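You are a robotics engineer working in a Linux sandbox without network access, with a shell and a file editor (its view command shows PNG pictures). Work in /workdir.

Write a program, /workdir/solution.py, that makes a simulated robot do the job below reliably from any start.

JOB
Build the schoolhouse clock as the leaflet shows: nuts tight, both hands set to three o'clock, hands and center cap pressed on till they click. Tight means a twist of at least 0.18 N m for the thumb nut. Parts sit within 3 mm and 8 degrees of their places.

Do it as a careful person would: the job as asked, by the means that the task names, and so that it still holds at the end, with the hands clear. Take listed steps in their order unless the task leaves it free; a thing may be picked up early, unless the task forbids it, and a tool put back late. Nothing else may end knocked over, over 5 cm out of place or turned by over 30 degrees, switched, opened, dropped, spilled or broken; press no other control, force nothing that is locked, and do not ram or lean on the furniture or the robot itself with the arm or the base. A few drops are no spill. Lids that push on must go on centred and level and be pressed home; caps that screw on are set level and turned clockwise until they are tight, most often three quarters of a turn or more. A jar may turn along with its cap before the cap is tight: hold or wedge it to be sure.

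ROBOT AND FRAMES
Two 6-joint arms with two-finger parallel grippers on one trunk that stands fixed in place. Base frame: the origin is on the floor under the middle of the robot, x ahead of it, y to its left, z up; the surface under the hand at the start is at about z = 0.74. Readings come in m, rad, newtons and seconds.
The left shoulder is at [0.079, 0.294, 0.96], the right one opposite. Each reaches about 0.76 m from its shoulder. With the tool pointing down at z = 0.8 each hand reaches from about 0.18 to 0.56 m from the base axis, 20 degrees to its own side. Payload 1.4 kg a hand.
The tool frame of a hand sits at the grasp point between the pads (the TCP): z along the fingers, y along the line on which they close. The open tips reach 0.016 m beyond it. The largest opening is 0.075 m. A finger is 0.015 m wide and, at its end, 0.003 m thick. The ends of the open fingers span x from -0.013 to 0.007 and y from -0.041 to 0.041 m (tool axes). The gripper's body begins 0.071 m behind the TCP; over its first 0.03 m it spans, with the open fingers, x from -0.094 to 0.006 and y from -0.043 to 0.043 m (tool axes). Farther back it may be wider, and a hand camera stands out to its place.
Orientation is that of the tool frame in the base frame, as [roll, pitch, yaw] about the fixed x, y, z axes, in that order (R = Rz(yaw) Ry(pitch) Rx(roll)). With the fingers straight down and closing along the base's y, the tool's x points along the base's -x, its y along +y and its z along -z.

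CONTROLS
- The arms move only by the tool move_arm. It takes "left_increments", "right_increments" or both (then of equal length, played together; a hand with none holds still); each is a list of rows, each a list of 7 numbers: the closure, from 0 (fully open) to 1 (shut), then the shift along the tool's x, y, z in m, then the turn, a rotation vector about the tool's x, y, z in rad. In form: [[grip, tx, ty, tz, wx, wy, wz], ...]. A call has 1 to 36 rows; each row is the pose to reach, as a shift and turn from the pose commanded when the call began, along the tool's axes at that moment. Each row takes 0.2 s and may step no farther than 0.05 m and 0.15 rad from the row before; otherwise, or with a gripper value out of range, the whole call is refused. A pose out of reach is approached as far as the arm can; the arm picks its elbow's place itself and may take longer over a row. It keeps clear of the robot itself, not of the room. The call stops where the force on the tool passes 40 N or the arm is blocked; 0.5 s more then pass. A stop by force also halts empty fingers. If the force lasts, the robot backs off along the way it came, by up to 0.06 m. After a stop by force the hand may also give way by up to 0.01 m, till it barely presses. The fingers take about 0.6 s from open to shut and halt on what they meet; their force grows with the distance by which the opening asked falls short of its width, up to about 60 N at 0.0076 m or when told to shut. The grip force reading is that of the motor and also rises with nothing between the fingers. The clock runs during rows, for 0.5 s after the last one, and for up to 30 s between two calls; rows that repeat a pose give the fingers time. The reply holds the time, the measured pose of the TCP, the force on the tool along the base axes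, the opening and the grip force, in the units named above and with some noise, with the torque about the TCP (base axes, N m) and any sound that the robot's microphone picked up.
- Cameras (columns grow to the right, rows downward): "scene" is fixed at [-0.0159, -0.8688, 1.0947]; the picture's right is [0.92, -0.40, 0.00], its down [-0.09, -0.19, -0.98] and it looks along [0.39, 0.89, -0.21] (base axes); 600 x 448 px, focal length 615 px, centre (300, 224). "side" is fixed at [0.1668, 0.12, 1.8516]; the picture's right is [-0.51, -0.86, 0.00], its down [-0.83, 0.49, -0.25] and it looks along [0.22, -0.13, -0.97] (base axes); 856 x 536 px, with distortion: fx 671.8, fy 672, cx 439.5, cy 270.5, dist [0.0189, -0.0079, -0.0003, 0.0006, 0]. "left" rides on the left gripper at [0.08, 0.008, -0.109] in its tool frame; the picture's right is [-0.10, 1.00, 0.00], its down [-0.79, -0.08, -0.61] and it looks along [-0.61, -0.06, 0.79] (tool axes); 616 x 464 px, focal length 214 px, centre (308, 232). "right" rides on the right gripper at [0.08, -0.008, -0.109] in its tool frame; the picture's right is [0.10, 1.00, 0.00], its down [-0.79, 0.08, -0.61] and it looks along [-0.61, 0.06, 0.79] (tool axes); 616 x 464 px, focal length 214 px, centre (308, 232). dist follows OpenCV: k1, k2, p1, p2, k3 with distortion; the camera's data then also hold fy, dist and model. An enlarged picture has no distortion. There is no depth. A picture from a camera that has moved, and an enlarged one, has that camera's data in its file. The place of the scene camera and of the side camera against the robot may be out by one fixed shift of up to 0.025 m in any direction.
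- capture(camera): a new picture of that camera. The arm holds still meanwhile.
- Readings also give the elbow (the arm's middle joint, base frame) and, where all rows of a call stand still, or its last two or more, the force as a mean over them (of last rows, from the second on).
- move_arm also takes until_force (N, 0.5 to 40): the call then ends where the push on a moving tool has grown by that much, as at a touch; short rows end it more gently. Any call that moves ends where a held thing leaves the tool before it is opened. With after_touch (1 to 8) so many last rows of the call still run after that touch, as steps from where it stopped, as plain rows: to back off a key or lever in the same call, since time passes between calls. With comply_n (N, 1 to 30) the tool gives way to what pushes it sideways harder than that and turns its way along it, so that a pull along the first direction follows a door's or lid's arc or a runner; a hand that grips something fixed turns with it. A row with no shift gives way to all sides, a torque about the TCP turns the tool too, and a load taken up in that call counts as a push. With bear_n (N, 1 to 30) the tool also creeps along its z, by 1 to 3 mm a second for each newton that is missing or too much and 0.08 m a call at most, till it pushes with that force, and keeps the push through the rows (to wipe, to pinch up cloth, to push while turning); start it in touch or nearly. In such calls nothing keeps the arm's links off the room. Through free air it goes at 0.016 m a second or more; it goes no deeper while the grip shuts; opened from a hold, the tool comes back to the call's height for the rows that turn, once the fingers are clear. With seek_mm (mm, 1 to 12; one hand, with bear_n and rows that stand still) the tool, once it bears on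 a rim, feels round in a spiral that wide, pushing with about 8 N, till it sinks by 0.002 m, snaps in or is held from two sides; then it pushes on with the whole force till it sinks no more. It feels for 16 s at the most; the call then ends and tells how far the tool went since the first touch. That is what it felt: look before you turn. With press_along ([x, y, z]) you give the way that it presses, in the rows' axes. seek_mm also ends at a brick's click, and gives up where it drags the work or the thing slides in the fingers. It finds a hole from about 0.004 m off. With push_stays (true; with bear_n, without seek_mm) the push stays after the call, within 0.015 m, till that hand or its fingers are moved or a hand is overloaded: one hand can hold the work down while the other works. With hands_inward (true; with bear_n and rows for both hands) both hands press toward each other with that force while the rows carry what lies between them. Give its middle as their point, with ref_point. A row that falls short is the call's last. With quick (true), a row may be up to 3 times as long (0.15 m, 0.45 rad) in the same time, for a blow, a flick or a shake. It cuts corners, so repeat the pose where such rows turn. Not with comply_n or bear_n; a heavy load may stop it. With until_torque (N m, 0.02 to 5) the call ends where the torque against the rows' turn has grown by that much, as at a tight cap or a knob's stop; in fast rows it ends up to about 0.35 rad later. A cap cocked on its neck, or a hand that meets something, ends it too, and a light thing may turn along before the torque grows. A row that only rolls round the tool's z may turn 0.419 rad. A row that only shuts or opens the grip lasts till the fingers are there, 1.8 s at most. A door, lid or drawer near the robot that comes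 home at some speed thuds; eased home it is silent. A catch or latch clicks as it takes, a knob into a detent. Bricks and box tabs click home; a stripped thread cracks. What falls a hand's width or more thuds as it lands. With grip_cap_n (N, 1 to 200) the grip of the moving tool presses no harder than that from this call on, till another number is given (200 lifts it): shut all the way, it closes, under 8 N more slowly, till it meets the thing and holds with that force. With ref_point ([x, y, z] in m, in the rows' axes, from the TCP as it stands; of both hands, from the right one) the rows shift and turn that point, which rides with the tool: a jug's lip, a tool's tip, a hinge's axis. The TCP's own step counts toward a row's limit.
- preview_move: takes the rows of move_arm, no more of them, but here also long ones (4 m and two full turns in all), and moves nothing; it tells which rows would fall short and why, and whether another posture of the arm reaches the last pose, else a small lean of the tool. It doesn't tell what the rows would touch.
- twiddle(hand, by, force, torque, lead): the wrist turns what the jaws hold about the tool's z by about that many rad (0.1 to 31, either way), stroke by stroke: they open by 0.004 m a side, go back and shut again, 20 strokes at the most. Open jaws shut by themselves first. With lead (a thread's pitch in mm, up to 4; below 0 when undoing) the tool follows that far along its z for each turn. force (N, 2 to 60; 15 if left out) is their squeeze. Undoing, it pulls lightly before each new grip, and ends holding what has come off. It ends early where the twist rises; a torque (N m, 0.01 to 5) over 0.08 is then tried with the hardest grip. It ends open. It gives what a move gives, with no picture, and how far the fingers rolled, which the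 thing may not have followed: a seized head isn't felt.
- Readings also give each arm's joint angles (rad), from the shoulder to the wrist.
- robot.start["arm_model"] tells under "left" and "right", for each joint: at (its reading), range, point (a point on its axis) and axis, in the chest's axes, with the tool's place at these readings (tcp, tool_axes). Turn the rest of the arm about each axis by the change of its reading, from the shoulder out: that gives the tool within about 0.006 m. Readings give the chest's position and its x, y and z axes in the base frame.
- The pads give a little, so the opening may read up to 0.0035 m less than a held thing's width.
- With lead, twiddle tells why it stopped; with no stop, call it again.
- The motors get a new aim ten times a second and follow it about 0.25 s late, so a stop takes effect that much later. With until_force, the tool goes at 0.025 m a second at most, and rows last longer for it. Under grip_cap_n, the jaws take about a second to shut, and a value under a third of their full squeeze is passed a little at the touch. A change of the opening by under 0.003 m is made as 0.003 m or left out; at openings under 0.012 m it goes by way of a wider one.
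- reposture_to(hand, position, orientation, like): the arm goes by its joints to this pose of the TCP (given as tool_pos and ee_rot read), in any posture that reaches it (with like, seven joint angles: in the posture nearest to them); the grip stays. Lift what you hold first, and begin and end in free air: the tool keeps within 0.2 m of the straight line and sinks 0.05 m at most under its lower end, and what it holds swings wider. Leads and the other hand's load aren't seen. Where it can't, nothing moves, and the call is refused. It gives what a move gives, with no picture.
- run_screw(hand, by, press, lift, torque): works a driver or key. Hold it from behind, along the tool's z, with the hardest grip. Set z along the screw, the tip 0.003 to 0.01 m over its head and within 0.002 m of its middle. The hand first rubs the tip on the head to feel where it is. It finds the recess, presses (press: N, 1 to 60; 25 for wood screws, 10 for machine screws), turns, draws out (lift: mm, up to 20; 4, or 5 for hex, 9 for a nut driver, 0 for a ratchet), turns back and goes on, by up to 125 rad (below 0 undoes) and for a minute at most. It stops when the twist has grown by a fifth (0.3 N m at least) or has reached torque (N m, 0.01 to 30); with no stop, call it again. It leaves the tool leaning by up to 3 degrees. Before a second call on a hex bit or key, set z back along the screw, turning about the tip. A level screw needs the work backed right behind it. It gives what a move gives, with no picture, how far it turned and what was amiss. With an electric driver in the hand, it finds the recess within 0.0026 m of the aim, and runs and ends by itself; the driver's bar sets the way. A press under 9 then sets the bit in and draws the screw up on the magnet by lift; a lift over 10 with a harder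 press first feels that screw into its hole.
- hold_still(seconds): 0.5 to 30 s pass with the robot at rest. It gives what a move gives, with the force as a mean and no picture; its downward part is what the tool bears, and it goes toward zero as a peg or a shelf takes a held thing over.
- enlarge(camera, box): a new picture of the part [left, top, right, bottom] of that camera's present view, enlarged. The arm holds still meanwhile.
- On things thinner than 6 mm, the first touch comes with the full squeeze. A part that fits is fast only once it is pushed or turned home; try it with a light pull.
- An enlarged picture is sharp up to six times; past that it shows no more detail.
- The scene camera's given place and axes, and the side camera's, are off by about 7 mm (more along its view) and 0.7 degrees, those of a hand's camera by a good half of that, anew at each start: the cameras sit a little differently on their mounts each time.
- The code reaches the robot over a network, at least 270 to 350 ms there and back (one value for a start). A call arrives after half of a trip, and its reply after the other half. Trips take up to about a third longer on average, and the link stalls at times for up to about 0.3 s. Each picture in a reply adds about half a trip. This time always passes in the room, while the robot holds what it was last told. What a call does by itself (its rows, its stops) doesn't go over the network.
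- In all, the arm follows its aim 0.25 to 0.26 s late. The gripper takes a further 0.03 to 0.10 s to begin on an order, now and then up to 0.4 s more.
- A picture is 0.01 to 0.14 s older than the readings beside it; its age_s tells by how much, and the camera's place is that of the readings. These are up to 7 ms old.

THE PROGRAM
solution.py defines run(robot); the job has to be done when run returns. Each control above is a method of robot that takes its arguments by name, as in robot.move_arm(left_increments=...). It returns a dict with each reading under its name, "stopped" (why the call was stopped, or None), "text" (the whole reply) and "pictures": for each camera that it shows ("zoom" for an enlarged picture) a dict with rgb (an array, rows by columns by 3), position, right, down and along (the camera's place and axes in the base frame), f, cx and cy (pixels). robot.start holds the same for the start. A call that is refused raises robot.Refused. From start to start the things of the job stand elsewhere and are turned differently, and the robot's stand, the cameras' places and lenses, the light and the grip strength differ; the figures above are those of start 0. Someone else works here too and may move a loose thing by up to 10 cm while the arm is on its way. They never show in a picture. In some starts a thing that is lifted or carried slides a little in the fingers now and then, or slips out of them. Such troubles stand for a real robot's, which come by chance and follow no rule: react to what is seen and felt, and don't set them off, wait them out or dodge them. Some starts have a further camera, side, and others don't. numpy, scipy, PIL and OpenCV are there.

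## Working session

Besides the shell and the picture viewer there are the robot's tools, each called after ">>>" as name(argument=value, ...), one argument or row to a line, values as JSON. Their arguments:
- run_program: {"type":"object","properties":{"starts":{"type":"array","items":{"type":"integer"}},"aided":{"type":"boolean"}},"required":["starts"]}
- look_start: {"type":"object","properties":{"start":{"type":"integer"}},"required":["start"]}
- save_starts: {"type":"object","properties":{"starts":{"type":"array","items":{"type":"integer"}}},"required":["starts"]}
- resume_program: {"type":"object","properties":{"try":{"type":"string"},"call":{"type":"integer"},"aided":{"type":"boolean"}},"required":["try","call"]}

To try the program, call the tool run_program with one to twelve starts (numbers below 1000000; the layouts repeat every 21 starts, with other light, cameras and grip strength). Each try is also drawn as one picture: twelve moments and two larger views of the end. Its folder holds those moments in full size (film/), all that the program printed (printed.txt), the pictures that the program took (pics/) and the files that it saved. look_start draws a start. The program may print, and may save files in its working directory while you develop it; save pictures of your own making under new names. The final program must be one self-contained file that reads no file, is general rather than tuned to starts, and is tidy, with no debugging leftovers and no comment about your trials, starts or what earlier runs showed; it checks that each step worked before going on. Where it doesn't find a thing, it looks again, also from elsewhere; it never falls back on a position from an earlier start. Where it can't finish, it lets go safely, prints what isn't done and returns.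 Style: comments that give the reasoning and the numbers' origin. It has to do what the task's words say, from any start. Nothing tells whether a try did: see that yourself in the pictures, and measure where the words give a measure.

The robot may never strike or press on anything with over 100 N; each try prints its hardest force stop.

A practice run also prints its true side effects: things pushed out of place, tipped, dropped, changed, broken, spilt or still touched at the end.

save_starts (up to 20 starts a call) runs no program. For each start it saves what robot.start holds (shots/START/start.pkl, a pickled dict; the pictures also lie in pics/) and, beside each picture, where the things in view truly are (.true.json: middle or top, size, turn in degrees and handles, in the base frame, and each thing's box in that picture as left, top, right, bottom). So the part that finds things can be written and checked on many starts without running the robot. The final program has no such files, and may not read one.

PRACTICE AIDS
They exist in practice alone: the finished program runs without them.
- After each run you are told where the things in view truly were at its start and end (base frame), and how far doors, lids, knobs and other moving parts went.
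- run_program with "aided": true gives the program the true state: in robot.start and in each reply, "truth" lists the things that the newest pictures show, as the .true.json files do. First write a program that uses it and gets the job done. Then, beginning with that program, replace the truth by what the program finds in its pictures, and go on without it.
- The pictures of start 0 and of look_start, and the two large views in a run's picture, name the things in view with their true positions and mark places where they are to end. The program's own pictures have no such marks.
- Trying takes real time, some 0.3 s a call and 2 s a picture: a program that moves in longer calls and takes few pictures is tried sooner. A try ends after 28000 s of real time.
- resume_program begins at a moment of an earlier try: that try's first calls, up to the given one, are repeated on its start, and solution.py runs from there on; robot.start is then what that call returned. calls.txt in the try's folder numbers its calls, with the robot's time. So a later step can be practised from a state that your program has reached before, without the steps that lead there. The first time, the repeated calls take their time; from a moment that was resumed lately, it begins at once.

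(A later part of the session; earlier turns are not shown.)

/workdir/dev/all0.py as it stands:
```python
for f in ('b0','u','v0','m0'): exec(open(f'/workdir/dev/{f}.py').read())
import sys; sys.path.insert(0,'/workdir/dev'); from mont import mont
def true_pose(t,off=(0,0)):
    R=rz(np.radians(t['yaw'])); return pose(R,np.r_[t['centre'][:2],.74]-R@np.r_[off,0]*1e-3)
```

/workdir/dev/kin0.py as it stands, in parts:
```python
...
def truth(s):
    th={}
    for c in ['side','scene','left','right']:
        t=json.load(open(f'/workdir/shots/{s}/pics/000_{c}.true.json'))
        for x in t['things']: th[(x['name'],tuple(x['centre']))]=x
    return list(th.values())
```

View /workdir/tmp/a.png

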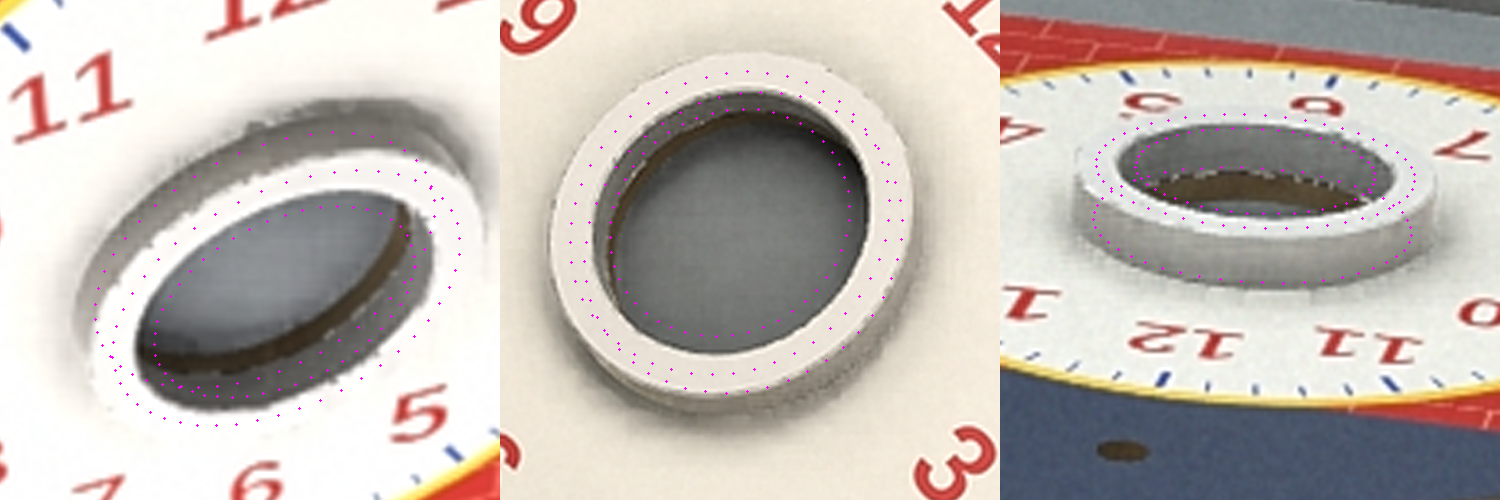

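```bash
cd /workdir && ls . src dev runs && wc -l src/*.py && cat src/a_base.py
```

```text
.:
dev
pics
runs
shots
solution.py
src
start0
tmp

dev:
__pycache__
all0.py
b0.py
calib0.py
dial_fit.py
fitfing.py
fitparts.py
fitparts2.py
kin0.py
m0.py
mont.py
u.py
v0.py

runs:
003_start5
004_start5
005_start9
006_start0
006_start10
007_start15

src:
a_base.py
b_models.py
c_vision.py
  134 src/a_base.py
   96 src/b_models.py
  192 src/c_vision.py
  422 total
"""Build the schoolhouse clock."""
import cv2
import numpy as np
from scipy import ndimage
from scipy.optimize import least_squares
from scipy.spatial.transform import Rotation

inv = np.linalg.inv
norm = np.linalg.norm
MM = 1e-3
DEG = np.pi / 180


class Trouble(Exception):
    """A step did not work out; the caller may look again and retry."""


# ---------------------------------------------------------------- geometry

def rot(vector):
    return Rotation.from_rotvec(vector).as_matrix()


def rotvec(R):
    return Rotation.from_matrix(R).as_rotvec()


def about(axis, angle):
    """Rotation about a frame axis (0, 1, 2); angle may be an array."""
    angle = np.asarray(angle, float)
    i, j = (axis + 1) % 3, (axis + 2) % 3
    R = np.zeros(angle.shape + (3, 3))
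    R[..., axis, axis] = 1
    R[..., i, i] = R[..., j, j] = np.cos(angle)
    R[..., j, i] = np.sin(angle)
    R[..., i, j] = -np.sin(angle)
    return R


def pose(R=np.eye(3), p=(0, 0, 0)):
    """4 x 4 pose(s) from rotation(s) and position(s)."""
    R, p = np.asarray(R, float), np.asarray(p, float)
    T = np.zeros(np.broadcast_shapes(R.shape[:-2], p.shape[:-1]) + (4, 4))
    T[..., :3, :3], T[..., :3, 3], T[..., 3, 3] = R, p, 1
    return T


def shift(x=0.0, y=0.0, z=0.0):
    return pose(p=(x, y, z))


def spin(angle):
    return pose(about(2, angle))


def apply(T, points):
    return np.asarray(points) @ T[:3, :3].T + T[:3, 3]


def twist(T):
    return np.r_[T[:3, 3], rotvec(T[:3, :3])]


def untwist(x):
    return pose(rot(x[3:]), x[:3])


def wrap(angle):
    return (angle + np.pi) % (2 * np.pi) - np.pi


def yaw_of(T):
    return np.arctan2(T[1, 0], T[0, 0])


def lean_of(T):
    """Angle between a pose's z axis and the vertical."""
    return np.arccos(np.clip(T[2, 2], -1, 1))


def upright(T):
    """The pose turned about its origin, the shortest way, until z points up."""
    axis = np.cross(T[:3, 2], (0, 0, 1))
    return pose(rot(axis / (norm(axis) + 1e-12) * lean_of(T)) @ T[:3, :3], T[:3, 3])


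# -------------------------------------------------------------- kinematics
# Link sizes and joint ranges are those of robot.start["arm_model"].  The six
# angles here are base yaw, shoulder, elbow, wrist pitch, wrist side tilt and
# roll, with the same sense for both arms.

DOWN = np.diag([-1.0, 1.0, -1.0])      # fingers down, closing along y
UPPER_ARM = 0.264
FOREARM = np.array([0.245, 0, 0.060])
WRIST_DROP = 0.074                     # pitch axis to the wrist's centre
WRIST_TO_TCP = np.array([0.044, 0, 0.1663])
FULL_STRETCH = UPPER_ARM + norm(FOREARM)
LOWEST = np.array([-2.58, -1.535, 0.24, -1.535, -1.535, -2.059])
HIGHEST = np.array([2.58, 2.059, 3.054, 1.535, 1.535, 2.059])


def forward(base, q):
    """Pose of the TCP for six joint angles."""
    elbow = q[1] + q[2] - np.pi / 2
    pitch = elbow + q[3] - np.pi / 2
    wrist = ((0.02, 0, 0) + about(1, q[1]) @ (0, 0, UPPER_ARM)
             + about(1, elbow) @ FOREARM + about(1, pitch) @ (0, 0, -WRIST_DROP))
    R = about(2, q[0]) @ about(1, pitch) @ about(0, q[4]) @ about(2, q[5]) @ DOWN
    return pose(R, base + about(2, q[0]) @ wrist + R @ WRIST_TO_TCP)


def inverse(base, T):
    """Joint angles for TCP pose(s), and the stretch (m) that is left."""
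    R = T[..., :3, :3]
    wrist = T[..., :3, 3] - R @ WRIST_TO_TCP - base
    yaw = np.arctan2(wrist[..., 1], wrist[..., 0])
    M = about(2, -yaw) @ R @ DOWN
    pitch = np.arctan2(M[..., 0, 2], M[..., 2, 2])
    x = np.hypot(wrist[..., 0], wrist[..., 1]) - 0.02 + WRIST_DROP * np.sin(pitch)
    z = wrist[..., 2] + WRIST_DROP * np.cos(pitch)
    span = np.hypot(x, z)
    cosine = (UPPER_ARM ** 2 + span ** 2 - FOREARM @ FOREARM) / (2 * UPPER_ARM * span)
    shoulder = np.pi / 2 - np.arctan2(z, x) - np.arccos(np.clip(cosine, -1, 1))
    elbow = np.arctan2(FOREARM[2], FOREARM[0]) - np.arctan2(
        z - UPPER_ARM * np.cos(shoulder), x - UPPER_ARM * np.sin(shoulder))
    q = np.stack([yaw, shoulder, elbow - shoulder + np.pi / 2, pitch - elbow + np.pi / 2,
                  -np.arcsin(np.clip(M[..., 1, 2], -1, 1)),
                  np.arctan2(M[..., 1, 0], M[..., 1, 1])], -1)
    return q, FULL_STRETCH - span


def tool_axes(yaw, tilt=0.0):
    """Fingers down, leaning by tilt so that they point towards azimuth yaw."""
    return about(2, yaw) @ about(1, -np.asarray(tilt, float)) @ DOWN
```

```bash
cd /workdir && cat src/b_models.py && cat src/c_vision.py
```

```text
# ------------------------------------------------------------------ shapes
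# A shape is a list of convex pieces (corner points, material), bottom first,
# so that painting them in order gives the view from above.  Sizes are in mm,
# measured in enlarged pictures of the kit.  The origin is under the bore; on
# the back and the dial +y is twelve o'clock and +x three o'clock.

def circle(diameter, z, centre=(0, 0), corners=48):
    a = np.arange(corners) * 2 * np.pi / corners
    r = diameter / 2 * (1 + (np.pi / corners) ** 2 / 3)     # same mean radius
    return np.c_[centre[0] + r * np.cos(a), centre[1] + r * np.sin(a),
                 np.full(corners, z)] * MM


def cylinder(diameter, z0, z1, chamfer=0.0, centre=(0, 0)):
    return np.vstack([circle(diameter, z0, centre), circle(diameter, z1 - chamfer, centre),
                      circle(diameter - 2 * chamfer, z1, centre)])


def prism(corners, z0, z1):
    return np.array([(x, y, z) for z in (z0, z1) for x, y in corners]) * MM


def wheel(teeth, root, tip, widths, height):
    """The root disc and the teeth; widths are at a tooth's foot, middle, tip."""
    radii = (root / 2 - 0.5, (root + tip) / 4, tip / 2)
    tooth = prism([(r, s * w / 2) for r, w in zip(radii, widths) for s in (-1, 1)], 0, height)
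    return [tooth @ about(2, 2 * np.pi * k / teeth) for k in range(teeth)] + [
        cylinder(root, 0, height)]


def clock_hand(hub, stem, neck, barb, tip):
    return [prism([(x, s * stem / 2) for x in (hub / 2 - 2, neck) for s in (-1, 1)], 0, 2.65),
            prism([(neck, -barb / 2), (tip, 0), (neck, barb / 2)], 0, 2.65),
            cylinder(hub, 0, 8.3, 0.55)]


def coloured(pieces, material):
    return [(piece, material) for piece in pieces]


def moved(shape, T):
    return [(apply(T, piece), material) for piece, material in shape]


POSTS = ((0, 84.7), (57.5, -57.5), (-57.5, -57.5))
SHORT_PIN = (32.25, 0)
PLATE_TOP, POST_TOP, STUD_TOP, SHORT_PIN_TOP, LONG_PIN_TOP = 8.1, 24.5, 34.8, 23.4, 61.2
DIAL_TOP = 4.0

BACK_PLATE = coloured([prism([(-72.2, -72.3), (72.2, -72.3), (72.2, 63.6), (-72.2, 63.6)],
                             0, PLATE_TOP),
                       prism([(-78.3, 63.6), (78.3, 63.6), (0, 114.4)], 0, PLATE_TOP)], "wood")
BACK_POSTS = [(cylinder(15.9, PLATE_TOP, POST_TOP, 0, c), "post") for c in POSTS]
STUDS = [(cylinder(6, POST_TOP, STUD_TOP, 0.9, c), "steel") for c in POSTS]
PINS = [(cylinder(4.9, PLATE_TOP, SHORT_PIN_TOP, 0.8, SHORT_PIN), "steel"),
        (cylinder(5.9, PLATE_TOP, LONG_PIN_TOP, 0.9), "steel")]

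SHAPES = {
    "back": BACK_PLATE + BACK_POSTS + STUDS + PINS,
    "minute gear": coloured(wheel(10, 12.2, 18.85, (2.2, 2.4, 0.7), 6.6)
                            + [cylinder(11.9, 6.6, 38), cylinder(9.8, 38, 45.95)], "yellow"),
    "double gear": coloured(wheel(30, 44.65, 51.15, (3.7, 2.45, 0.8), 6.05)
                            + [cylinder(13, 6, 15)], "green"),
    "hour gear": coloured(wheel(32, 47.8, 54.35, (3.7, 2.45, 0.85), 6.05)
                          + [cylinder(21, 6, 22), cylinder(18.1, 22, 30.5, 0.5)], "blue"),
    "dial": [(prism([(-72.6, -72.6), (72.6, -72.6), (72.6, 62.2), (-72.6, 62.2)],
                    DIAL_TOP, DIAL_TOP), "red"),
             (prism([(-81.2, 62.2), (81.2, 62.2), (0, 114.9)], DIAL_TOP, DIAL_TOP), "roof"),
             (circle(128.9, DIAL_TOP), "yellow"), (circle(124.5, DIAL_TOP), "white"),
             (cylinder(46, DIAL_TOP, 12), "unseen")],
    "nut": [(cylinder(26.1, 0, 10, 0.5), "dark")],
    "hour hand": coloured(clock_hand(27, 9.05, 26.35, 14.95, 39.3), "red"),
    "minute hand": coloured(clock_hand(19.95, 6.3, 44.55, 12.25, 57.4), "blue"),
    "cap": [(cylinder(17.1, 0, 10.4, 2.0), "yellow")],
}

TIP_Z = 0.016      # the fingers' ends, along the tool's z


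def finger_shape(opening):
    """Both fingers and the gripper's body, in the tool frame."""
    shape = []
    for side in (-1, 1):
        def section(z, rear, front_thickness, rear_thickness):
            x, y = 6.5 + 0.0094 * (16 - z), opening / MM / 2 + 0.028 * (16 - z)
            return [(x, side * y, z), (x, side * (y + front_thickness), z),
                    (rear, side * y, z), (rear, side * (y + rear_thickness), z)]
        end, knee = section(16, -6.0, 2.96, 2.96), section(-10.2, -28.0, 6.73, 6.73)
        middle = section(-30, -41.6, 14.2, 11.4)
        root = section(-50, -94, 24, 24) + section(-71, -94, 27, 27)
        shape += [(np.array(end + knee) * MM, "dark"), (np.array(knee + middle) * MM, "dark"),
                  (np.array(middle + root) * MM, "unseen")]
    body = [(x, y) for x in (-94, 7) for y in (-52, 52)]
    return shape + [(prism(body, -101, -68), "unseen")]


# ------------------------------------------------------------------ vision
# Hue, its tolerance (degrees), and the ranges of saturation and value of each
# material.  They are wide because every picture has its own exposure and cast.
MATERIALS = {
    "yellow": (48, 13, 0.50, 1.1, 50, 300), "green": (135, 30, 0.30, 1.1, 20, 300),
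    "blue": (225, 18, 0.42, 1.1, 30, 300), "red": (358, 14, 0.40, 1.1, 45, 300),
    "wood": (37, 16, 0.18, 0.68, 60, 300), "post": (23, 9, 0.42, 0.85, 40, 235),
    "steel": (0, 999, -1, 0.30, 40, 300), "white": (0, 999, -1, 0.22, 130, 300),
    "roof": (222, 30, 0.18, 0.60, 35, 165), "dark": (0, 999, -1, 0.45, -20, 135),
}


def ramp(x, width):
    return np.clip(0.5 + x / width, 0, 1)


def likeness(material, rgb, bright=None):
    """How much (0..1) pixels look like a material; dark is relative to bright."""
    hsv = cv2.cvtColor(np.ascontiguousarray(rgb, np.float32), cv2.COLOR_RGB2HSV)
    h, s, v = hsv[..., 0], hsv[..., 1], hsv[..., 2]
    hue, tolerance, s0, s1, v0, v1 = MATERIALS[material]
    if material == "dark":
        s = s * v / (v + 15)               # noise must not pass for colour
    like = (ramp(tolerance - np.abs((h - hue + 180) % 360 - 180), 6) * ramp(s - s0, 0.12)
            * ramp(s1 - s, 0.12) * ramp(v - v0, 20) * ramp(v1 - v, 30))
    if material == "dark":
        bright = np.percentile(v, 75) if bright is None else bright
        like = like * ramp(0.66 - v / np.maximum(bright, 70), 0.15)
    return like


def hull(uv):
    return cv2.convexHull(uv.astype(np.float32), returnPoints=False)[:, 0]


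def paint(image, uv, value):
    corners = np.round(np.clip(uv[hull(uv)], -2e4, 2e4) * 16).astype(np.int32)
    cv2.fillConvexPoly(image, corners, value, 8, 4)


class View:
    """A picture, the camera's pose, and the pixels that the hand hides."""

    def __init__(self, rgb, f, centre, T):
        self.rgb, self.f, self.centre, self.T = rgb, f, np.asarray(centre, float), T
        self.height, self.width = rgb.shape[:2]
        self.hidden = np.zeros(rgb.shape[:2], np.uint8)

    def pixels(self, points):
        C = (np.asarray(points) - self.T[:3, 3]) @ self.T[:3, :3]
        return self.f * C[..., :2] / np.maximum(C[..., 2:], 1e-3) + self.centre

    def on_plane(self, uv, z):
        """The points at height z that these pixels look at."""
        uv = (np.asarray(uv, float) - self.centre) / self.f
        ray = np.concatenate([uv, np.ones(uv.shape[:-1] + (1,))], -1) @ self.T[:3, :3].T
        return self.T[:3, 3] + ray * (z - self.T[2, 3]) / np.minimum(ray[..., 2:], -1e-3)

    def inside(self, uv, border=0):
        return ((uv >= border) & (uv <= (self.width - 1 - border,
                                         self.height - 1 - border))).all(-1)

    def labels(self, shape, T):
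        """For each pixel, 1 + the index of the piece that is seen there."""
        image = np.zeros((self.height, self.width), np.uint8)
        for k, (piece, _) in enumerate(shape):
            paint(image, self.pixels(apply(T, piece)), k + 1)
        return image

    def hide(self, shape, T):
        """Mask what the shape covers, and 0.7 mm round it at the fingertips."""
        size = 2 * int(2 + 0.005 * self.f) + 1
        self.hidden |= cv2.dilate(self.labels(shape, T), np.ones((size, size))) > 0

    def window(self, low, high, size):
        """The part between two pixel corners, scaled to about size pixels."""
        x0, y0 = np.clip(low, 0, (self.width - 8, self.height - 8)).astype(int)
        x1, y1 = np.clip(high, (x0 + 8, y0 + 8), (self.width, self.height)).astype(int)
        scale = min(1.0, size / max(x1 - x0, y1 - y0))
        rgb = cv2.resize(self.rgb[y0:y1, x0:x1], None, fx=scale, fy=scale,
                         interpolation=cv2.INTER_AREA)
        view = View(rgb, self.f * scale, (self.centre - (x0, y0) + 0.5) * scale - 0.5, self.T)
        view.hidden = cv2.resize(self.hidden[y0:y1, x0:x1], rgb.shape[1::-1],
                                 interpolation=cv2.INTER_NEAREST)
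        return view


def outline(view, shape, T, spacing=5.0):
    """Visible points where one material of the shape borders on another.

    Gives the points (shape frame), their outward normals in the picture, and
    their materials.
    """
    points, normals, index = [], [], []
    for k, (piece, material) in enumerate(shape):
        uv = view.pixels(apply(T, piece))
        a = hull(uv)
        b = np.roll(a, -1)
        side = uv[b] - uv[a]
        length = norm(side, axis=1) + 1e-9
        run = np.r_[0, np.cumsum(length)]
        if material == "unseen" or run[-1] > 2e4:
            continue
        s = np.arange(spacing / 2, run[-1], spacing)
        e = np.searchsorted(run, s) - 1
        t = ((s - run[e]) / length[e])[:, None]
        points.append(piece[a[e]] * (1 - t) + piece[b[e]] * t)
        normals.append(np.c_[side[e, 1], -side[e, 0]] / length[e, None])
        index.append(np.full(len(s), k + 1))
    if not points:
        return np.zeros((0, 3)), np.zeros((0, 2)), np.zeros(0, str)
    points, normals, index = (np.concatenate(x) for x in (points, normals, index))
    uv = view.pixels(apply(T, points))
    keep = view.inside(uv, 4)
    points, normals, index, uv = points[keep], normals[keep], index[keep], uv[keep]

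    def beside(image, distance):
        u, v = np.round(uv + distance * normals).astype(int).T
        return image[v, u]

    labels = view.labels(shape, T)
    materials = np.array([""] + [material for _, material in shape])
    outer = beside(labels, 2.5)
    keep = ((beside(labels, -1.5) == index) & (outer < index)
            & (materials[outer] != materials[index]) & (beside(view.hidden, 0) == 0))
    return points[keep], normals[keep], materials[index[keep]]


def find_edges(view, uv, normals, materials, reach):
    """Along each normal, the offset (px) at which its material ends."""
    s = np.arange(-reach - 5, reach + 6.0)
    profile = 0
    for sideways in (-1, 0, 1):
        q = (uv + sideways * normals[:, ::-1] * (-1, 1))[:, None] + s[:, None] * normals[:, None]
        profile = profile + cv2.remap(view.rgb, q.astype(np.float32), None, cv2.INTER_LINEAR,
                                      borderMode=cv2.BORDER_REPLICATE) / 3
    gradient = np.gradient(profile, axis=1)
    slope = norm(gradient, axis=2)
    drop = np.zeros(slope.shape)
    for material in set(materials):
        rows = materials == material
        like = likeness(material, profile[rows], profile[rows].max((1, 2))[:, None])
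        drop[rows] = sum(np.roll(like, k, 1) - np.roll(like, -k, 1) for k in (2, 3)) / 2
    peak = (slope >= np.roll(slope, 1, 1)) & (slope > np.roll(slope, -1, 1))
    score = np.maximum(drop, 0) * slope / (slope + 12) * (peak & (np.abs(s) <= reach))
    rows = np.arange(len(uv))
    k = np.argmax(score * np.exp(-0.7 * (s / reach) ** 2), 1)
    found = score[rows, k] > 0.08
    # The centroid of the gradient's peak places the edge to a tenth of a pixel.
    k, near = np.clip(k, 2, len(s) - 3), np.arange(-2, 3)
    weight = np.stack([(gradient[rows, k + j] * gradient[rows, k]).sum(1) for j in near], 1)
    weight = np.maximum(weight - 0.25 * slope[rows, k, None] ** 2, 0)
    return s[k] + weight @ near / (weight.sum(1) + 1e-9), found


def fit(views, shape, T, sigma, reaches=(16, 8, 4, 3), prior=None):
    """Move the shape until its outline lies on the edges in the pictures.

    sigma is how far the pose may differ from the prior, along and about its
    own axes.  Gives the pose and the share of the outline that was matched.
    """
    prior = T if prior is None else prior
    stiffness = np.diag(1 / np.asarray(sigma, float) ** 2)
    for reach in reaches:
        matches, total = [], 0
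        for view in views:
            points, normals, materials = outline(view, shape, T)
            total += len(points)
            if len(points):
                uv = view.pixels(apply(T, points))
                offset, found = find_edges(view, uv, normals, materials, reach)
                edges = uv + offset[:, None] * normals
                matches.append((view, points[found], normals[found], edges[found]))
        if sum(len(m[1]) for m in matches) < 10:
            return T, 0.0
        for step in range(6):
            errors, jacobian = [], []
            for view, points, normals, edges in matches:
                local = inv(view.T) @ T
                C = apply(local, points)
                errors.append(((view.pixels(apply(T, points)) - edges) * normals).sum(1))
                g = np.c_[normals, -(normals * C[:, :2]).sum(1) / C[:, 2]] * view.f / C[:, 2:]
                g = g @ local[:3, :3]
                jacobian.append(np.c_[g, np.cross(points, g)])
            errors, jacobian = np.concatenate(errors), np.vstack(jacobian)
            # Wrong edges lose their weight as the scale shrinks to a pixel.
            weight = (1 + (errors / max(1.0, reach / 2 * 0.6 ** step)) ** 2) ** -2
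            pull = jacobian.T @ (weight * errors) + stiffness @ twist(inv(prior) @ T)
            T = T @ untwist(-np.linalg.solve((jacobian.T * weight) @ jacobian + stiffness, pull))
    return T, float((np.abs(errors) < 1.5).sum() / total)
```

```bash
cd /workdir && cat solution.py | head -150; cat dev/b0.py; cat dev/calib0.py
```

```text
exec(open('/workdir/dev/all0.py').read())
def box(u,k,W=616,H=464):
    w,h=W/2/k,H/2/k; u=np.clip(u,[w,h],[W-w,H-h]); return [u[0]-w,u[1]-h,u[0]+w,u[1]+h]
def run(robot):
    A=Arm(robot,'right'); B=Arm(robot,'left'); B.to(pose(DOWN,[.25,.42,.98]))
    vs=View(robot.start['pictures']['scene'])
    for yaw,g in ((0,0),(0,.7),(1.2,.7),(-1.5,.7),(-.7,.7),(1.9,.4)):
        A.to(pose(rz(yaw)@DOWN,[.38,-.16,.83]),grip=g,hold=3)
        u=vs.px(apply(inv(vs.T),(A.T@[0,0,-.025,1])[:3]))
        A.shot(box(u,4,600,448),'scene',cam='scene')
    A.to(pose(DOWN,[.33,-.08,.8]),grip=.7,hold=3)
    A.shot(box([314,235],6),'tip')
    A.shot(box([314,280],3),'tip')
    A.shot(box([314,280],1.5),'tip')
    save()
import numpy as np, time, pickle, cv2
from scipy.spatial.transform import Rotation
np.set_printoptions(precision=4,suppress=True,linewidth=170)
def rot(v): return Rotation.from_rotvec(v).as_matrix()
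def rotvec(R): return Rotation.from_matrix(R).as_rotvec()
def rz(a): return rot([0,0,a])
def ry(a): return rot([0,a,0])
DOWN=np.diag([-1.,1,-1])
def pose(R,p):
    T=np.eye(4); T[:3,:3]=R; T[:3,3]=p; return T
inv=np.linalg.inv
LOG=[]
class Arm:
    def __init__(s,robot,side):
        s.robot=robot; s.side=side; s.r=robot.start; s.cmd=s.T.copy(); s.grip=0.
    @property
    def T(s): return pose(Rotation.from_euler('xyz',s.r[s.side+'_ee_rot']).as_matrix(),s.r[s.side+'_tool_pos'])
    def rows(s,D,grip=None,step=.03,turn=.12,hold=0,**kw):
        g=s.grip if grip is None else grip
        w=rotvec(D[:3,:3]); t=D[:3,3]
        n=min(36-hold,max(1,int(np.ceil(max(np.linalg.norm(t)/step,np.linalg.norm(w)/turn)))))
        rows=[[g,*(t*k/n),*(w*k/n)] for k in range(1,n+1)]
        rows+=[rows[-1]]*hold
        s.r=s.robot.move_arm(**{s.side+'_increments':[[float(x) for x in r] for r in rows]},**kw)
        s.cmd=s.cmd@D; s.grip=g
        LOG.append(dict(kind='move',side=s.side,cmd=s.cmd.copy(),r={k:v for k,v in s.r.items() if k!='pictures'}))
        return s.r
    def to(s,T,**kw): return s.rows(inv(s.cmd)@T,**kw)
    def err(s):
        T=s.T
        return np.round((T[:3,3]-s.cmd[:3,3])*1e3,1), np.round(np.degrees(rotvec(T[:3,:3]@s.cmd[:3,:3].T)),2)
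    def shot(s,box=None,tag='',cam=None):
        cam=cam or s.side
        r=s.robot.enlarge(camera=cam,box=[int(b) for b in box]) if box is not None else s.robot.capture(camera=cam)
        p=r['pictures']['zoom' if box is not None else cam]
        LOG.append(dict(kind='pic',side=s.side,cam=cam,tag=tag,pic=p,box=box,r={k:v for k,v in s.r.items() if k!='pictures'},truth=r.get('truth'),keys=list(r)))
        return p
def save(): pickle.dump(LOG,open('log.pkl','wb'))
def thing(robot,name,r=None):
    return [t for t in (r or robot.start)['truth'] if t['name']==name]
L1,L2=.264,np.hypot(.245,.06); A2=np.arctan2(.06,.245)
def rx(a): return rot([a,0,0])
def fk(side,q):
    # q: yaw, shoulder, elbow, pitch, side tilt, roll (base-frame senses)
    s=1 if side=='left' else -1
    R1=rz(q[0]); a=q[1]; b=a+q[2]-np.pi/2; c=b+q[3]-np.pi/2
    p=np.array([.02,0,0])+ry(a)@[0,0,L1]+ry(b)@[.245,0,.06]+ry(c)@[0,0,-.074]
    R=R1@ry(c)@rx(q[4])@rz(q[5])@DOWN
    return pose(R,np.array([.06,.3*s,.96])+R1@p+R@[.044,0,.1663])
def ik(side,T):
    s=1 if side=='left' else -1
    R=T[:3,:3]; W=T[:3,3]-R@[.044,0,.1663]-[.06,.3*s,.96]
    q0=np.arctan2(W[1],W[0]); c,q4,q5=Rotation.from_matrix(rz(-q0)@R@DOWN).as_euler('YXZ')
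    x=np.hypot(W[0],W[1])-.02+.074*np.sin(c); z=W[2]+.074*np.cos(c); d=np.hypot(x,z)
    if d>L1+L2: return None
    a=np.pi/2-np.arctan2(z,x)-np.arccos((L1*L1+d*d-L2*L2)/(2*L1*d))
    b=A2-np.arctan2(z-L1*np.cos(a),x-L1*np.sin(a))
    return np.array([q0,a,b-a+np.pi/2,c-b+np.pi/2,q4,q5])
def qread(side,r):
    q=r[side+'_joint angles']; s=1 if side=='left' else -1
    return np.array([-s*q[0],q[1],q[3],q[4],s*(q[5]-np.pi/2),s*q[6]])
def Tread(side,r): return pose(Rotation.from_euler('xyz',r[side+'_ee_rot']).as_matrix(),r[side+'_tool_pos'])
exec(open('dev/all0.py').read())
np.set_printoptions(precision=2,suppress=True)
obs,backobs=pickle.load(open('tmp/obs.pkl','rb'))
P=dict(w=72.83,y0=-72.91,ye=64.11,we=78.93,yp=115.44,t=8.19,py1=85.43,px=58,py=-58,pd=16.05,ph=24.71,sh=35.11,x2=32.55,y2=0,d2=4.92,h2=23.65,d1=5.97,h1=61.75)
P={k:v*57.5/58 for k,v in P.items()}; m=back_model(P)
D={}
for o in backobs:
    v=o['views'][0]; T,q,H=fit([v],m,o['T'],o['sigma'],(4,3,3),o['hidden'])
    D.setdefault((o['run'],o['e']['side']),[]).append((v.T,T,o['e']['r'],o['Tb']))
pickle.dump(D,open('tmp/cal.pkl','wb'))
for (run,side),d in D.items():
    X=[inv(Tread(side,r))@Tv for Tv,T,r,Tb in d]; X0=X[0]
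    print(run,side,len(d),'mount',X0[:3,3]*1e3,'spread',np.std([twist(inv(X0)@x) for x in X],0)*1e3)
    print('  raw err',np.std([twist(inv(Tb)@Tv@T) for Tv,T,r,Tb in d],0)*1e3,np.mean([twist(inv(Tb)@Tv@T) for Tv,T,r,Tb in d],0)*1e3)
    Q=[ik(side,Tv@inv(X0)) for Tv,T,r,Tb in d]
    def grav(q):
        a=q[1]; b=a+q[2]-np.pi/2; c=b+q[3]-np.pi/2
        W=fk(side,q); rad=np.array([np.cos(q[0]),np.sin(q[0]),0]); com=(W@[-.04,0,-.12,1])[:3]-[.06,.3*(1 if side=='left' else -1),.96]
        xc=com@rad; x2=.02; x3=x2+L1*np.sin(a); x4=x3+(ry(b)@[.245,0,.06])[0]
        return np.array([0,(xc-x2)*1.2+(x4-x2)*.8+(x3-x2)*1.2,(xc-x3)*1.2+(x4-x3)*.8,(xc-x4)*1.2,1.2*np.cross(com,[0,0,-1])@(rz(q[0])@ry(c)@[1,0,0]),0])
    for name,sig in (('off',[50]*6+[0]*6),('off+grav',[50]*6+[0,50,50,200,200,0])):
        def res(x):
            r=[]
            for q,(Tv,T,_,Tb) in zip(Q,d):
                E=twist(inv(Tb@untwist([x[18],x[19],0,0,0,x[20]]))@fk(side,q+x[:6]+x[6:12]*grav(q))@X0@untwist(x[12:18])@T)
                r.append(E/np.array([.3,.3,.3,2,2,2])*1e3)
            return np.r_[np.concatenate(r),x/(np.array(sig+[4]*3+[7]*3+[.5,.5,6])*1e-3+1e-7)]
        s=least_squares(res,np.zeros(21)); E=s.fun[:6*len(d)].reshape(-1,6)*[.3,.3,.3,2,2,2]
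        print('  ',name,E.std(0),s.x[:12]*1e3,s.x[12:]*1e3)
```

View /workdir/start0/pics/000_side.png

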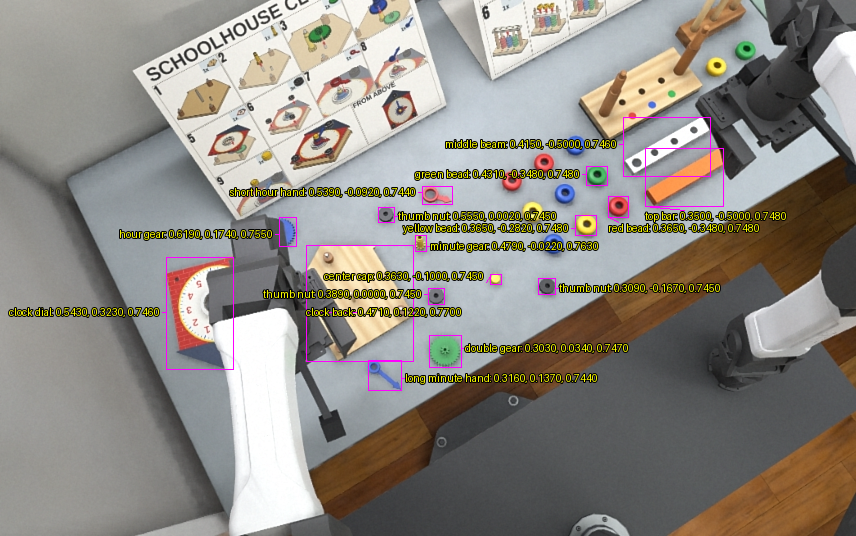

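View /workdir/start0/pics/000_left.png

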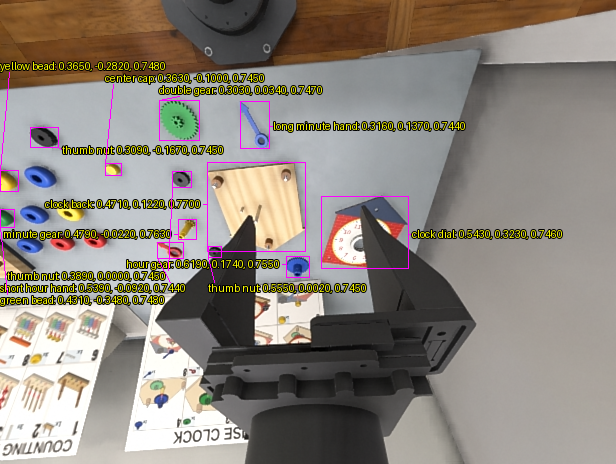

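```bash
cd /workdir && timeout 300 python3 dev/calib0.py 2>&1 | head -30; cat dev/kin0.py | head -20; python3 - <<'E'
import pickle,numpy as np
for s in (0,5,9,17):
    d=pickle.load(open(f'shots/{s}/start.pkl','rb'))
    print(s,d['chest position'],d['chest axes'],d['left_tool_pos'],d['right_tool_pos'])
print(d.keys()); print(d['pictures']['left'].keys()); print(d['pictures']['left']['position'],d['pictures']['left']['right'])
E
```

```text
006_start0 left 11 mount [  79.35    8.59 -110.03] spread [0.3  0.27 0.4  1.26 1.48 0.84]
  raw err [ 2.84  1.77  3.87 12.73  8.13  4.81] [  9.51   0.67   0.5   -1.19 -42.16 -28.45]
   off [0.46 0.4  0.49 2.43 1.93 1.21] [-7.68  6.75 -3.3  17.7  44.7  38.81  0.   -0.   -0.    0.    0.    0.  ] [ 0.   -1.18 -4.42  2.55  1.44  0.1  -1.3  -3.02  7.74]
   off+grav [0.52 0.34 0.39 1.8  2.17 1.13] [ -8.56   5.73 -10.75  24.09  44.49  38.86  -0.    -0.58   2.14  98.46 142.77   0.  ] [ 0.17 -2.54 -2.76  1.67  1.88  0.36 -1.18 -2.72  6.87]
006_start0 right 12 mount [  79.44   -8.45 -108.93] spread [0.24 0.37 0.24 0.75 1.12 0.61]
  raw err [1.5  1.1  2.33 3.17 3.65 7.85] [  3.41  -0.02   2.98   9.75 -22.67  -1.67]
   off [0.37 0.5  0.55 1.74 2.17 1.8 ] [ -6.93   7.82   6.09 -10.44  29.05   1.25   0.     0.     0.     0.     0.     0.  ] [-1.94 -0.22  3.42 -8.98  0.32  1.11 -0.9   0.85 -1.08]
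   off+grav [0.35 0.46 0.54 1.04 2.13 1.7 ] [ -9.65 -10.44  21.37  -5.55  32.68   2.88  -0.     8.76 -26.84  95.17 246.37   0.  ] [-0.9  -2.59  6.09 -9.93 -2.16 -1.34 -0.54  0.49 -1.7 ]
006_start10 left 10 mount [  80.      8.39 -110.21] spread [0.11 0.27 0.32 0.74 0.68 0.72]
  raw err [3.1  6.09 4.91 7.59 8.69 1.83] [-21.95  -1.93   5.21 -33.27  56.47  19.6 ]
   off [0.82 0.66 0.69 3.05 2.36 2.69] [ 14.17   8.31  -7.04  46.85   9.35 -31.28  -0.    -0.    -0.     0.     0.     0.  ] [ 6.    1.31 -0.74 11.08  5.67  2.28  2.86  4.32  8.88]
   off+grav [0.85 0.72 0.47 2.38 3.28 2.38] [ 11.9   13.79  19.09  55.96  11.4  -28.16  -0.    -2.73 -77.74  59.78  51.87   0.  ] [ 6.49  0.06  0.72 11.18  4.62  1.16  2.22  3.44  9.67]
006_start10 right 12 mount [  79.4    -8.37 -108.76] spread [0.26 0.28 0.21 0.52 0.99 0.49]
  raw err [ 3.8   4.54  2.51  9.43 17.58  4.07] [  3.68  -8.19   5.88  -8.29 -25.27 -68.35]
   off [0.51 0.46 0.44 3.93 2.37 3.21] [-5.1  13.77 -4.55  9.24  3.59 86.55  0.   -0.    0.    0.    0.    0.  ] [-2.08  3.03 -0.54 -1.25  4.48  2.29 -1.28  1.27 10.62]
   off+grav [0.55 0.39 0.4  3.53 1.97 3.17] [ -5.71   6.45  -3.29  14.65   6.42  86.41   0.     2.85 -11.38 100.71 208.85   0.  ] [-1.69  1.1   1.74 -1.85  1.84  0.07 -0.99  0.95 10.  ]
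import numpy as np, pickle, json
from scipy.spatial.transform import Rotation as Ro
def fk(m,q):
    R=np.eye(3); t=np.zeros(3)
    for a,p,qi,q0 in zip(m['axis'],m['point'],q,m['at']):
        a=np.array(a,float)
        if not a.any(): continue
        Ri=Ro.from_rotvec(a/np.linalg.norm(a)*(qi-q0)).as_matrix(); p=np.array(p)
        t=R@(p-Ri@p)+t; R=R@Ri
    return R@np.array(m['tcp'])+t, R@np.array(m['tool_axes']).T
def truth(s):
    th={}
    for c in ['side','scene','left','right']:
        t=json.load(open(f'/workdir/shots/{s}/pics/000_{c}.true.json'))
        for x in t['things']: th[(x['name'],tuple(x['centre']))]=x
    return list(th.values())
0 [-0.0, 0.0, 0.96] [[1.0, -0.0004, 0.0], [0.0004, 1.0, 0.0], [0.0, 0.0, 1.0]] [0.3374, 0.2035, 0.9823] [0.2815, -0.4344, 1.0049]
5 [-0.0, 0.0001, 0.9599] [[1.0, 0.0, 0.0], [0.0, 1.0, 0.0], [0.0, 0.0, 1.0]] [0.2982, 0.402, 0.9812] [0.3153, -0.2389, 0.9569]
9 [-0.0, -0.0, 0.96] [[1.0, -0.0004, 0.0], [0.0004, 1.0, 0.0], [0.0, 0.0, 1.0]] [0.3429, 0.1951, 0.9578] [0.2861, -0.4291, 0.9753]
17 [-0.0002, 0.0, 0.9602] [[1.0, -0.0004, 0.0], [0.0004, 1.0, 0.0], [0.0, 0.0, 1.0]] [0.2947, 0.1544, 1.0212] [0.2685, -0.4524, 1.0018]
dict_keys(['stopped', 'text', 'time_s', 'left_tool_pos', 'left_ee_rot', 'left_ft_force', 'left_wrist_torque', 'left_gripper_width', 'left_grip_force', 'left_joint angles', 'left_elbow', 'right_tool_pos', 'right_ee_rot', 'right_ft_force', 'right_wrist_torque', 'right_gripper_width', 'right_grip_force', 'right_joint angles', 'right_elbow', 'chest position', 'chest axes', 'pictures', 'arm_model'])
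dict_keys(['position', 'right', 'down', 'along', 'f', 'cx', 'cy', 'age_s', 'rgb'])
[0.2154 0.1613 1.1323] [0.0994 0.9951 0.0037]
```

```bash
cd /workdir && python3 - <<'E'
import sys; sys.path.insert(0,'dev')
from kin0 import *
N={'clock back':'back','minute gear':'mg','double gear':'dg','hour gear':'hg','clock dial':'dial','thumb nut':'n','short hour hand':'hh','long minute hand':'mh','center cap':'cap'}
for s in range(21):
    out=[]
    for k,v in N.items():
        for t in truth(s):
            if t['name']==k:
                c=np.array(t['centre'][:2]); l=np.linalg.norm(c-[.06,.3]); r=np.linalg.norm(c-[.06,-.3])
                out.append(f"{v} {l*100:.0f}/{r*100:.0f}")
    print(s,' '.join(out))
E
```

```text
0 back 45/59 mg 53/50 dg 36/41 hg 57/73 dial 48/79 n 53/28 n 45/45 n 58/58 hh 62/52 mh 30/51 cap 50/36
1 back 58/64 mg 33/54 dg 59/83 hg 69/55 dial 45/78 n 55/35 n 60/49 n 40/59 hh 38/49 mh 32/63 cap 44/51
2 back 48/64 mg 38/52 dg 64/72 hg 59/60 dial 51/85 n 52/45 n 75/61 n 47/48 hh 35/48 mh 32/68 cap 65/57
3 back 42/58 mg 61/65 dg 59/57 hg 64/51 dial 53/83 n 55/66 n 51/48 n 55/42 hh 74/63 mh 32/72 cap 53/73
4 back 40/57 mg 55/56 dg 59/52 hg 59/73 dial 50/81 n 51/38 n 41/40 n 44/45 hh 55/29 mh 34/76 cap 58/66
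5 back 60/47 mg 45/38 dg 66/38 hg 43/50 dial 67/67 n 78/40 n 47/44 n 73/48 hh 45/31 mh 47/60 cap 69/31
6 back 51/53 mg 68/41 dg 68/53 hg 75/51 dial 48/71 n 60/44 n 48/36 n 61/36 hh 41/41 mh 37/58 cap 66/62
7 back 63/55 mg 42/47 dg 82/45 hg 73/47 dial 70/76 n 54/33 n 46/35 n 62/43 hh 62/37 mh 54/69 cap 46/56
8 back 45/59 mg 58/44 dg 58/73 hg 70/56 dial 46/80 n 50/29 n 55/49 n 34/48 hh 28/66 mh 29/75 cap 48/41
9 back 35/51 mg 52/50 dg 56/65 hg 53/36 dial 44/77 n 57/47 n 51/58 n 44/33 hh 46/43 mh 25/71 cap 74/60
10 back 39/53 mg 67/59 dg 60/55 hg 54/66 dial 48/79 n 41/37 n 46/41 n 49/35 hh 71/53 mh 29/67 cap 55/25
11 back 45/60 mg 59/72 dg 35/45 hg 62/50 dial 40/73 n 33/52 n 61/59 n 30/56 hh 71/59 mh 25/61 cap 41/39
12 back 46/54 mg 32/48 dg 35/37 hg 67/48 dial 34/70 n 47/36 n 63/55 n 58/34 hh 55/24 mh 19/66 cap 72/45
13 back 55/71 mg 44/60 dg 51/40 hg 59/58 dial 51/87 n 39/46 n 62/49 n 38/53 hh 50/53 mh 30/71 cap 45/42
14 back 49/55 mg 25/54 dg 36/46 hg 51/31 dial 46/71 n 53/40 n 59/48 n 65/59 hh 65/53 mh 29/59 cap 72/53
15 back 50/53 mg 61/49 dg 62/67 hg 69/56 dial 37/65 n 56/40 n 77/62 n 40/43 hh 66/45 mh 45/37 cap 66/39
16 back 54/62 mg 56/47 dg 55/39 hg 71/57 dial 49/76 n 58/33 n 67/62 n 41/42 hh 32/57 mh 43/51 cap 61/55
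17 back 55/63 mg 57/43 dg 58/50 hg 74/67 dial 51/78 n 47/43 n 77/63 n 74/74 hh 39/54 mh 37/76 cap 62/45
18 back 55/57 mg 85/66 dg 72/53 hg 63/46 dial 49/72 n 72/44 n 64/32 n 43/49 hh 66/68 mh 43/41 cap 38/53
19 back 52/65 mg 60/53 dg 72/64 hg 83/66 dial 53/83 n 32/55 n 43/44 n 52/42 hh 54/48 mh 35/68 cap 36/50
20 back 42/57 mg 27/48 dg 79/56 hg 40/37 dial 44/77 n 54/50 n 47/29 n 25/54 hh 56/40 mh 26/70 cap 58/58
```

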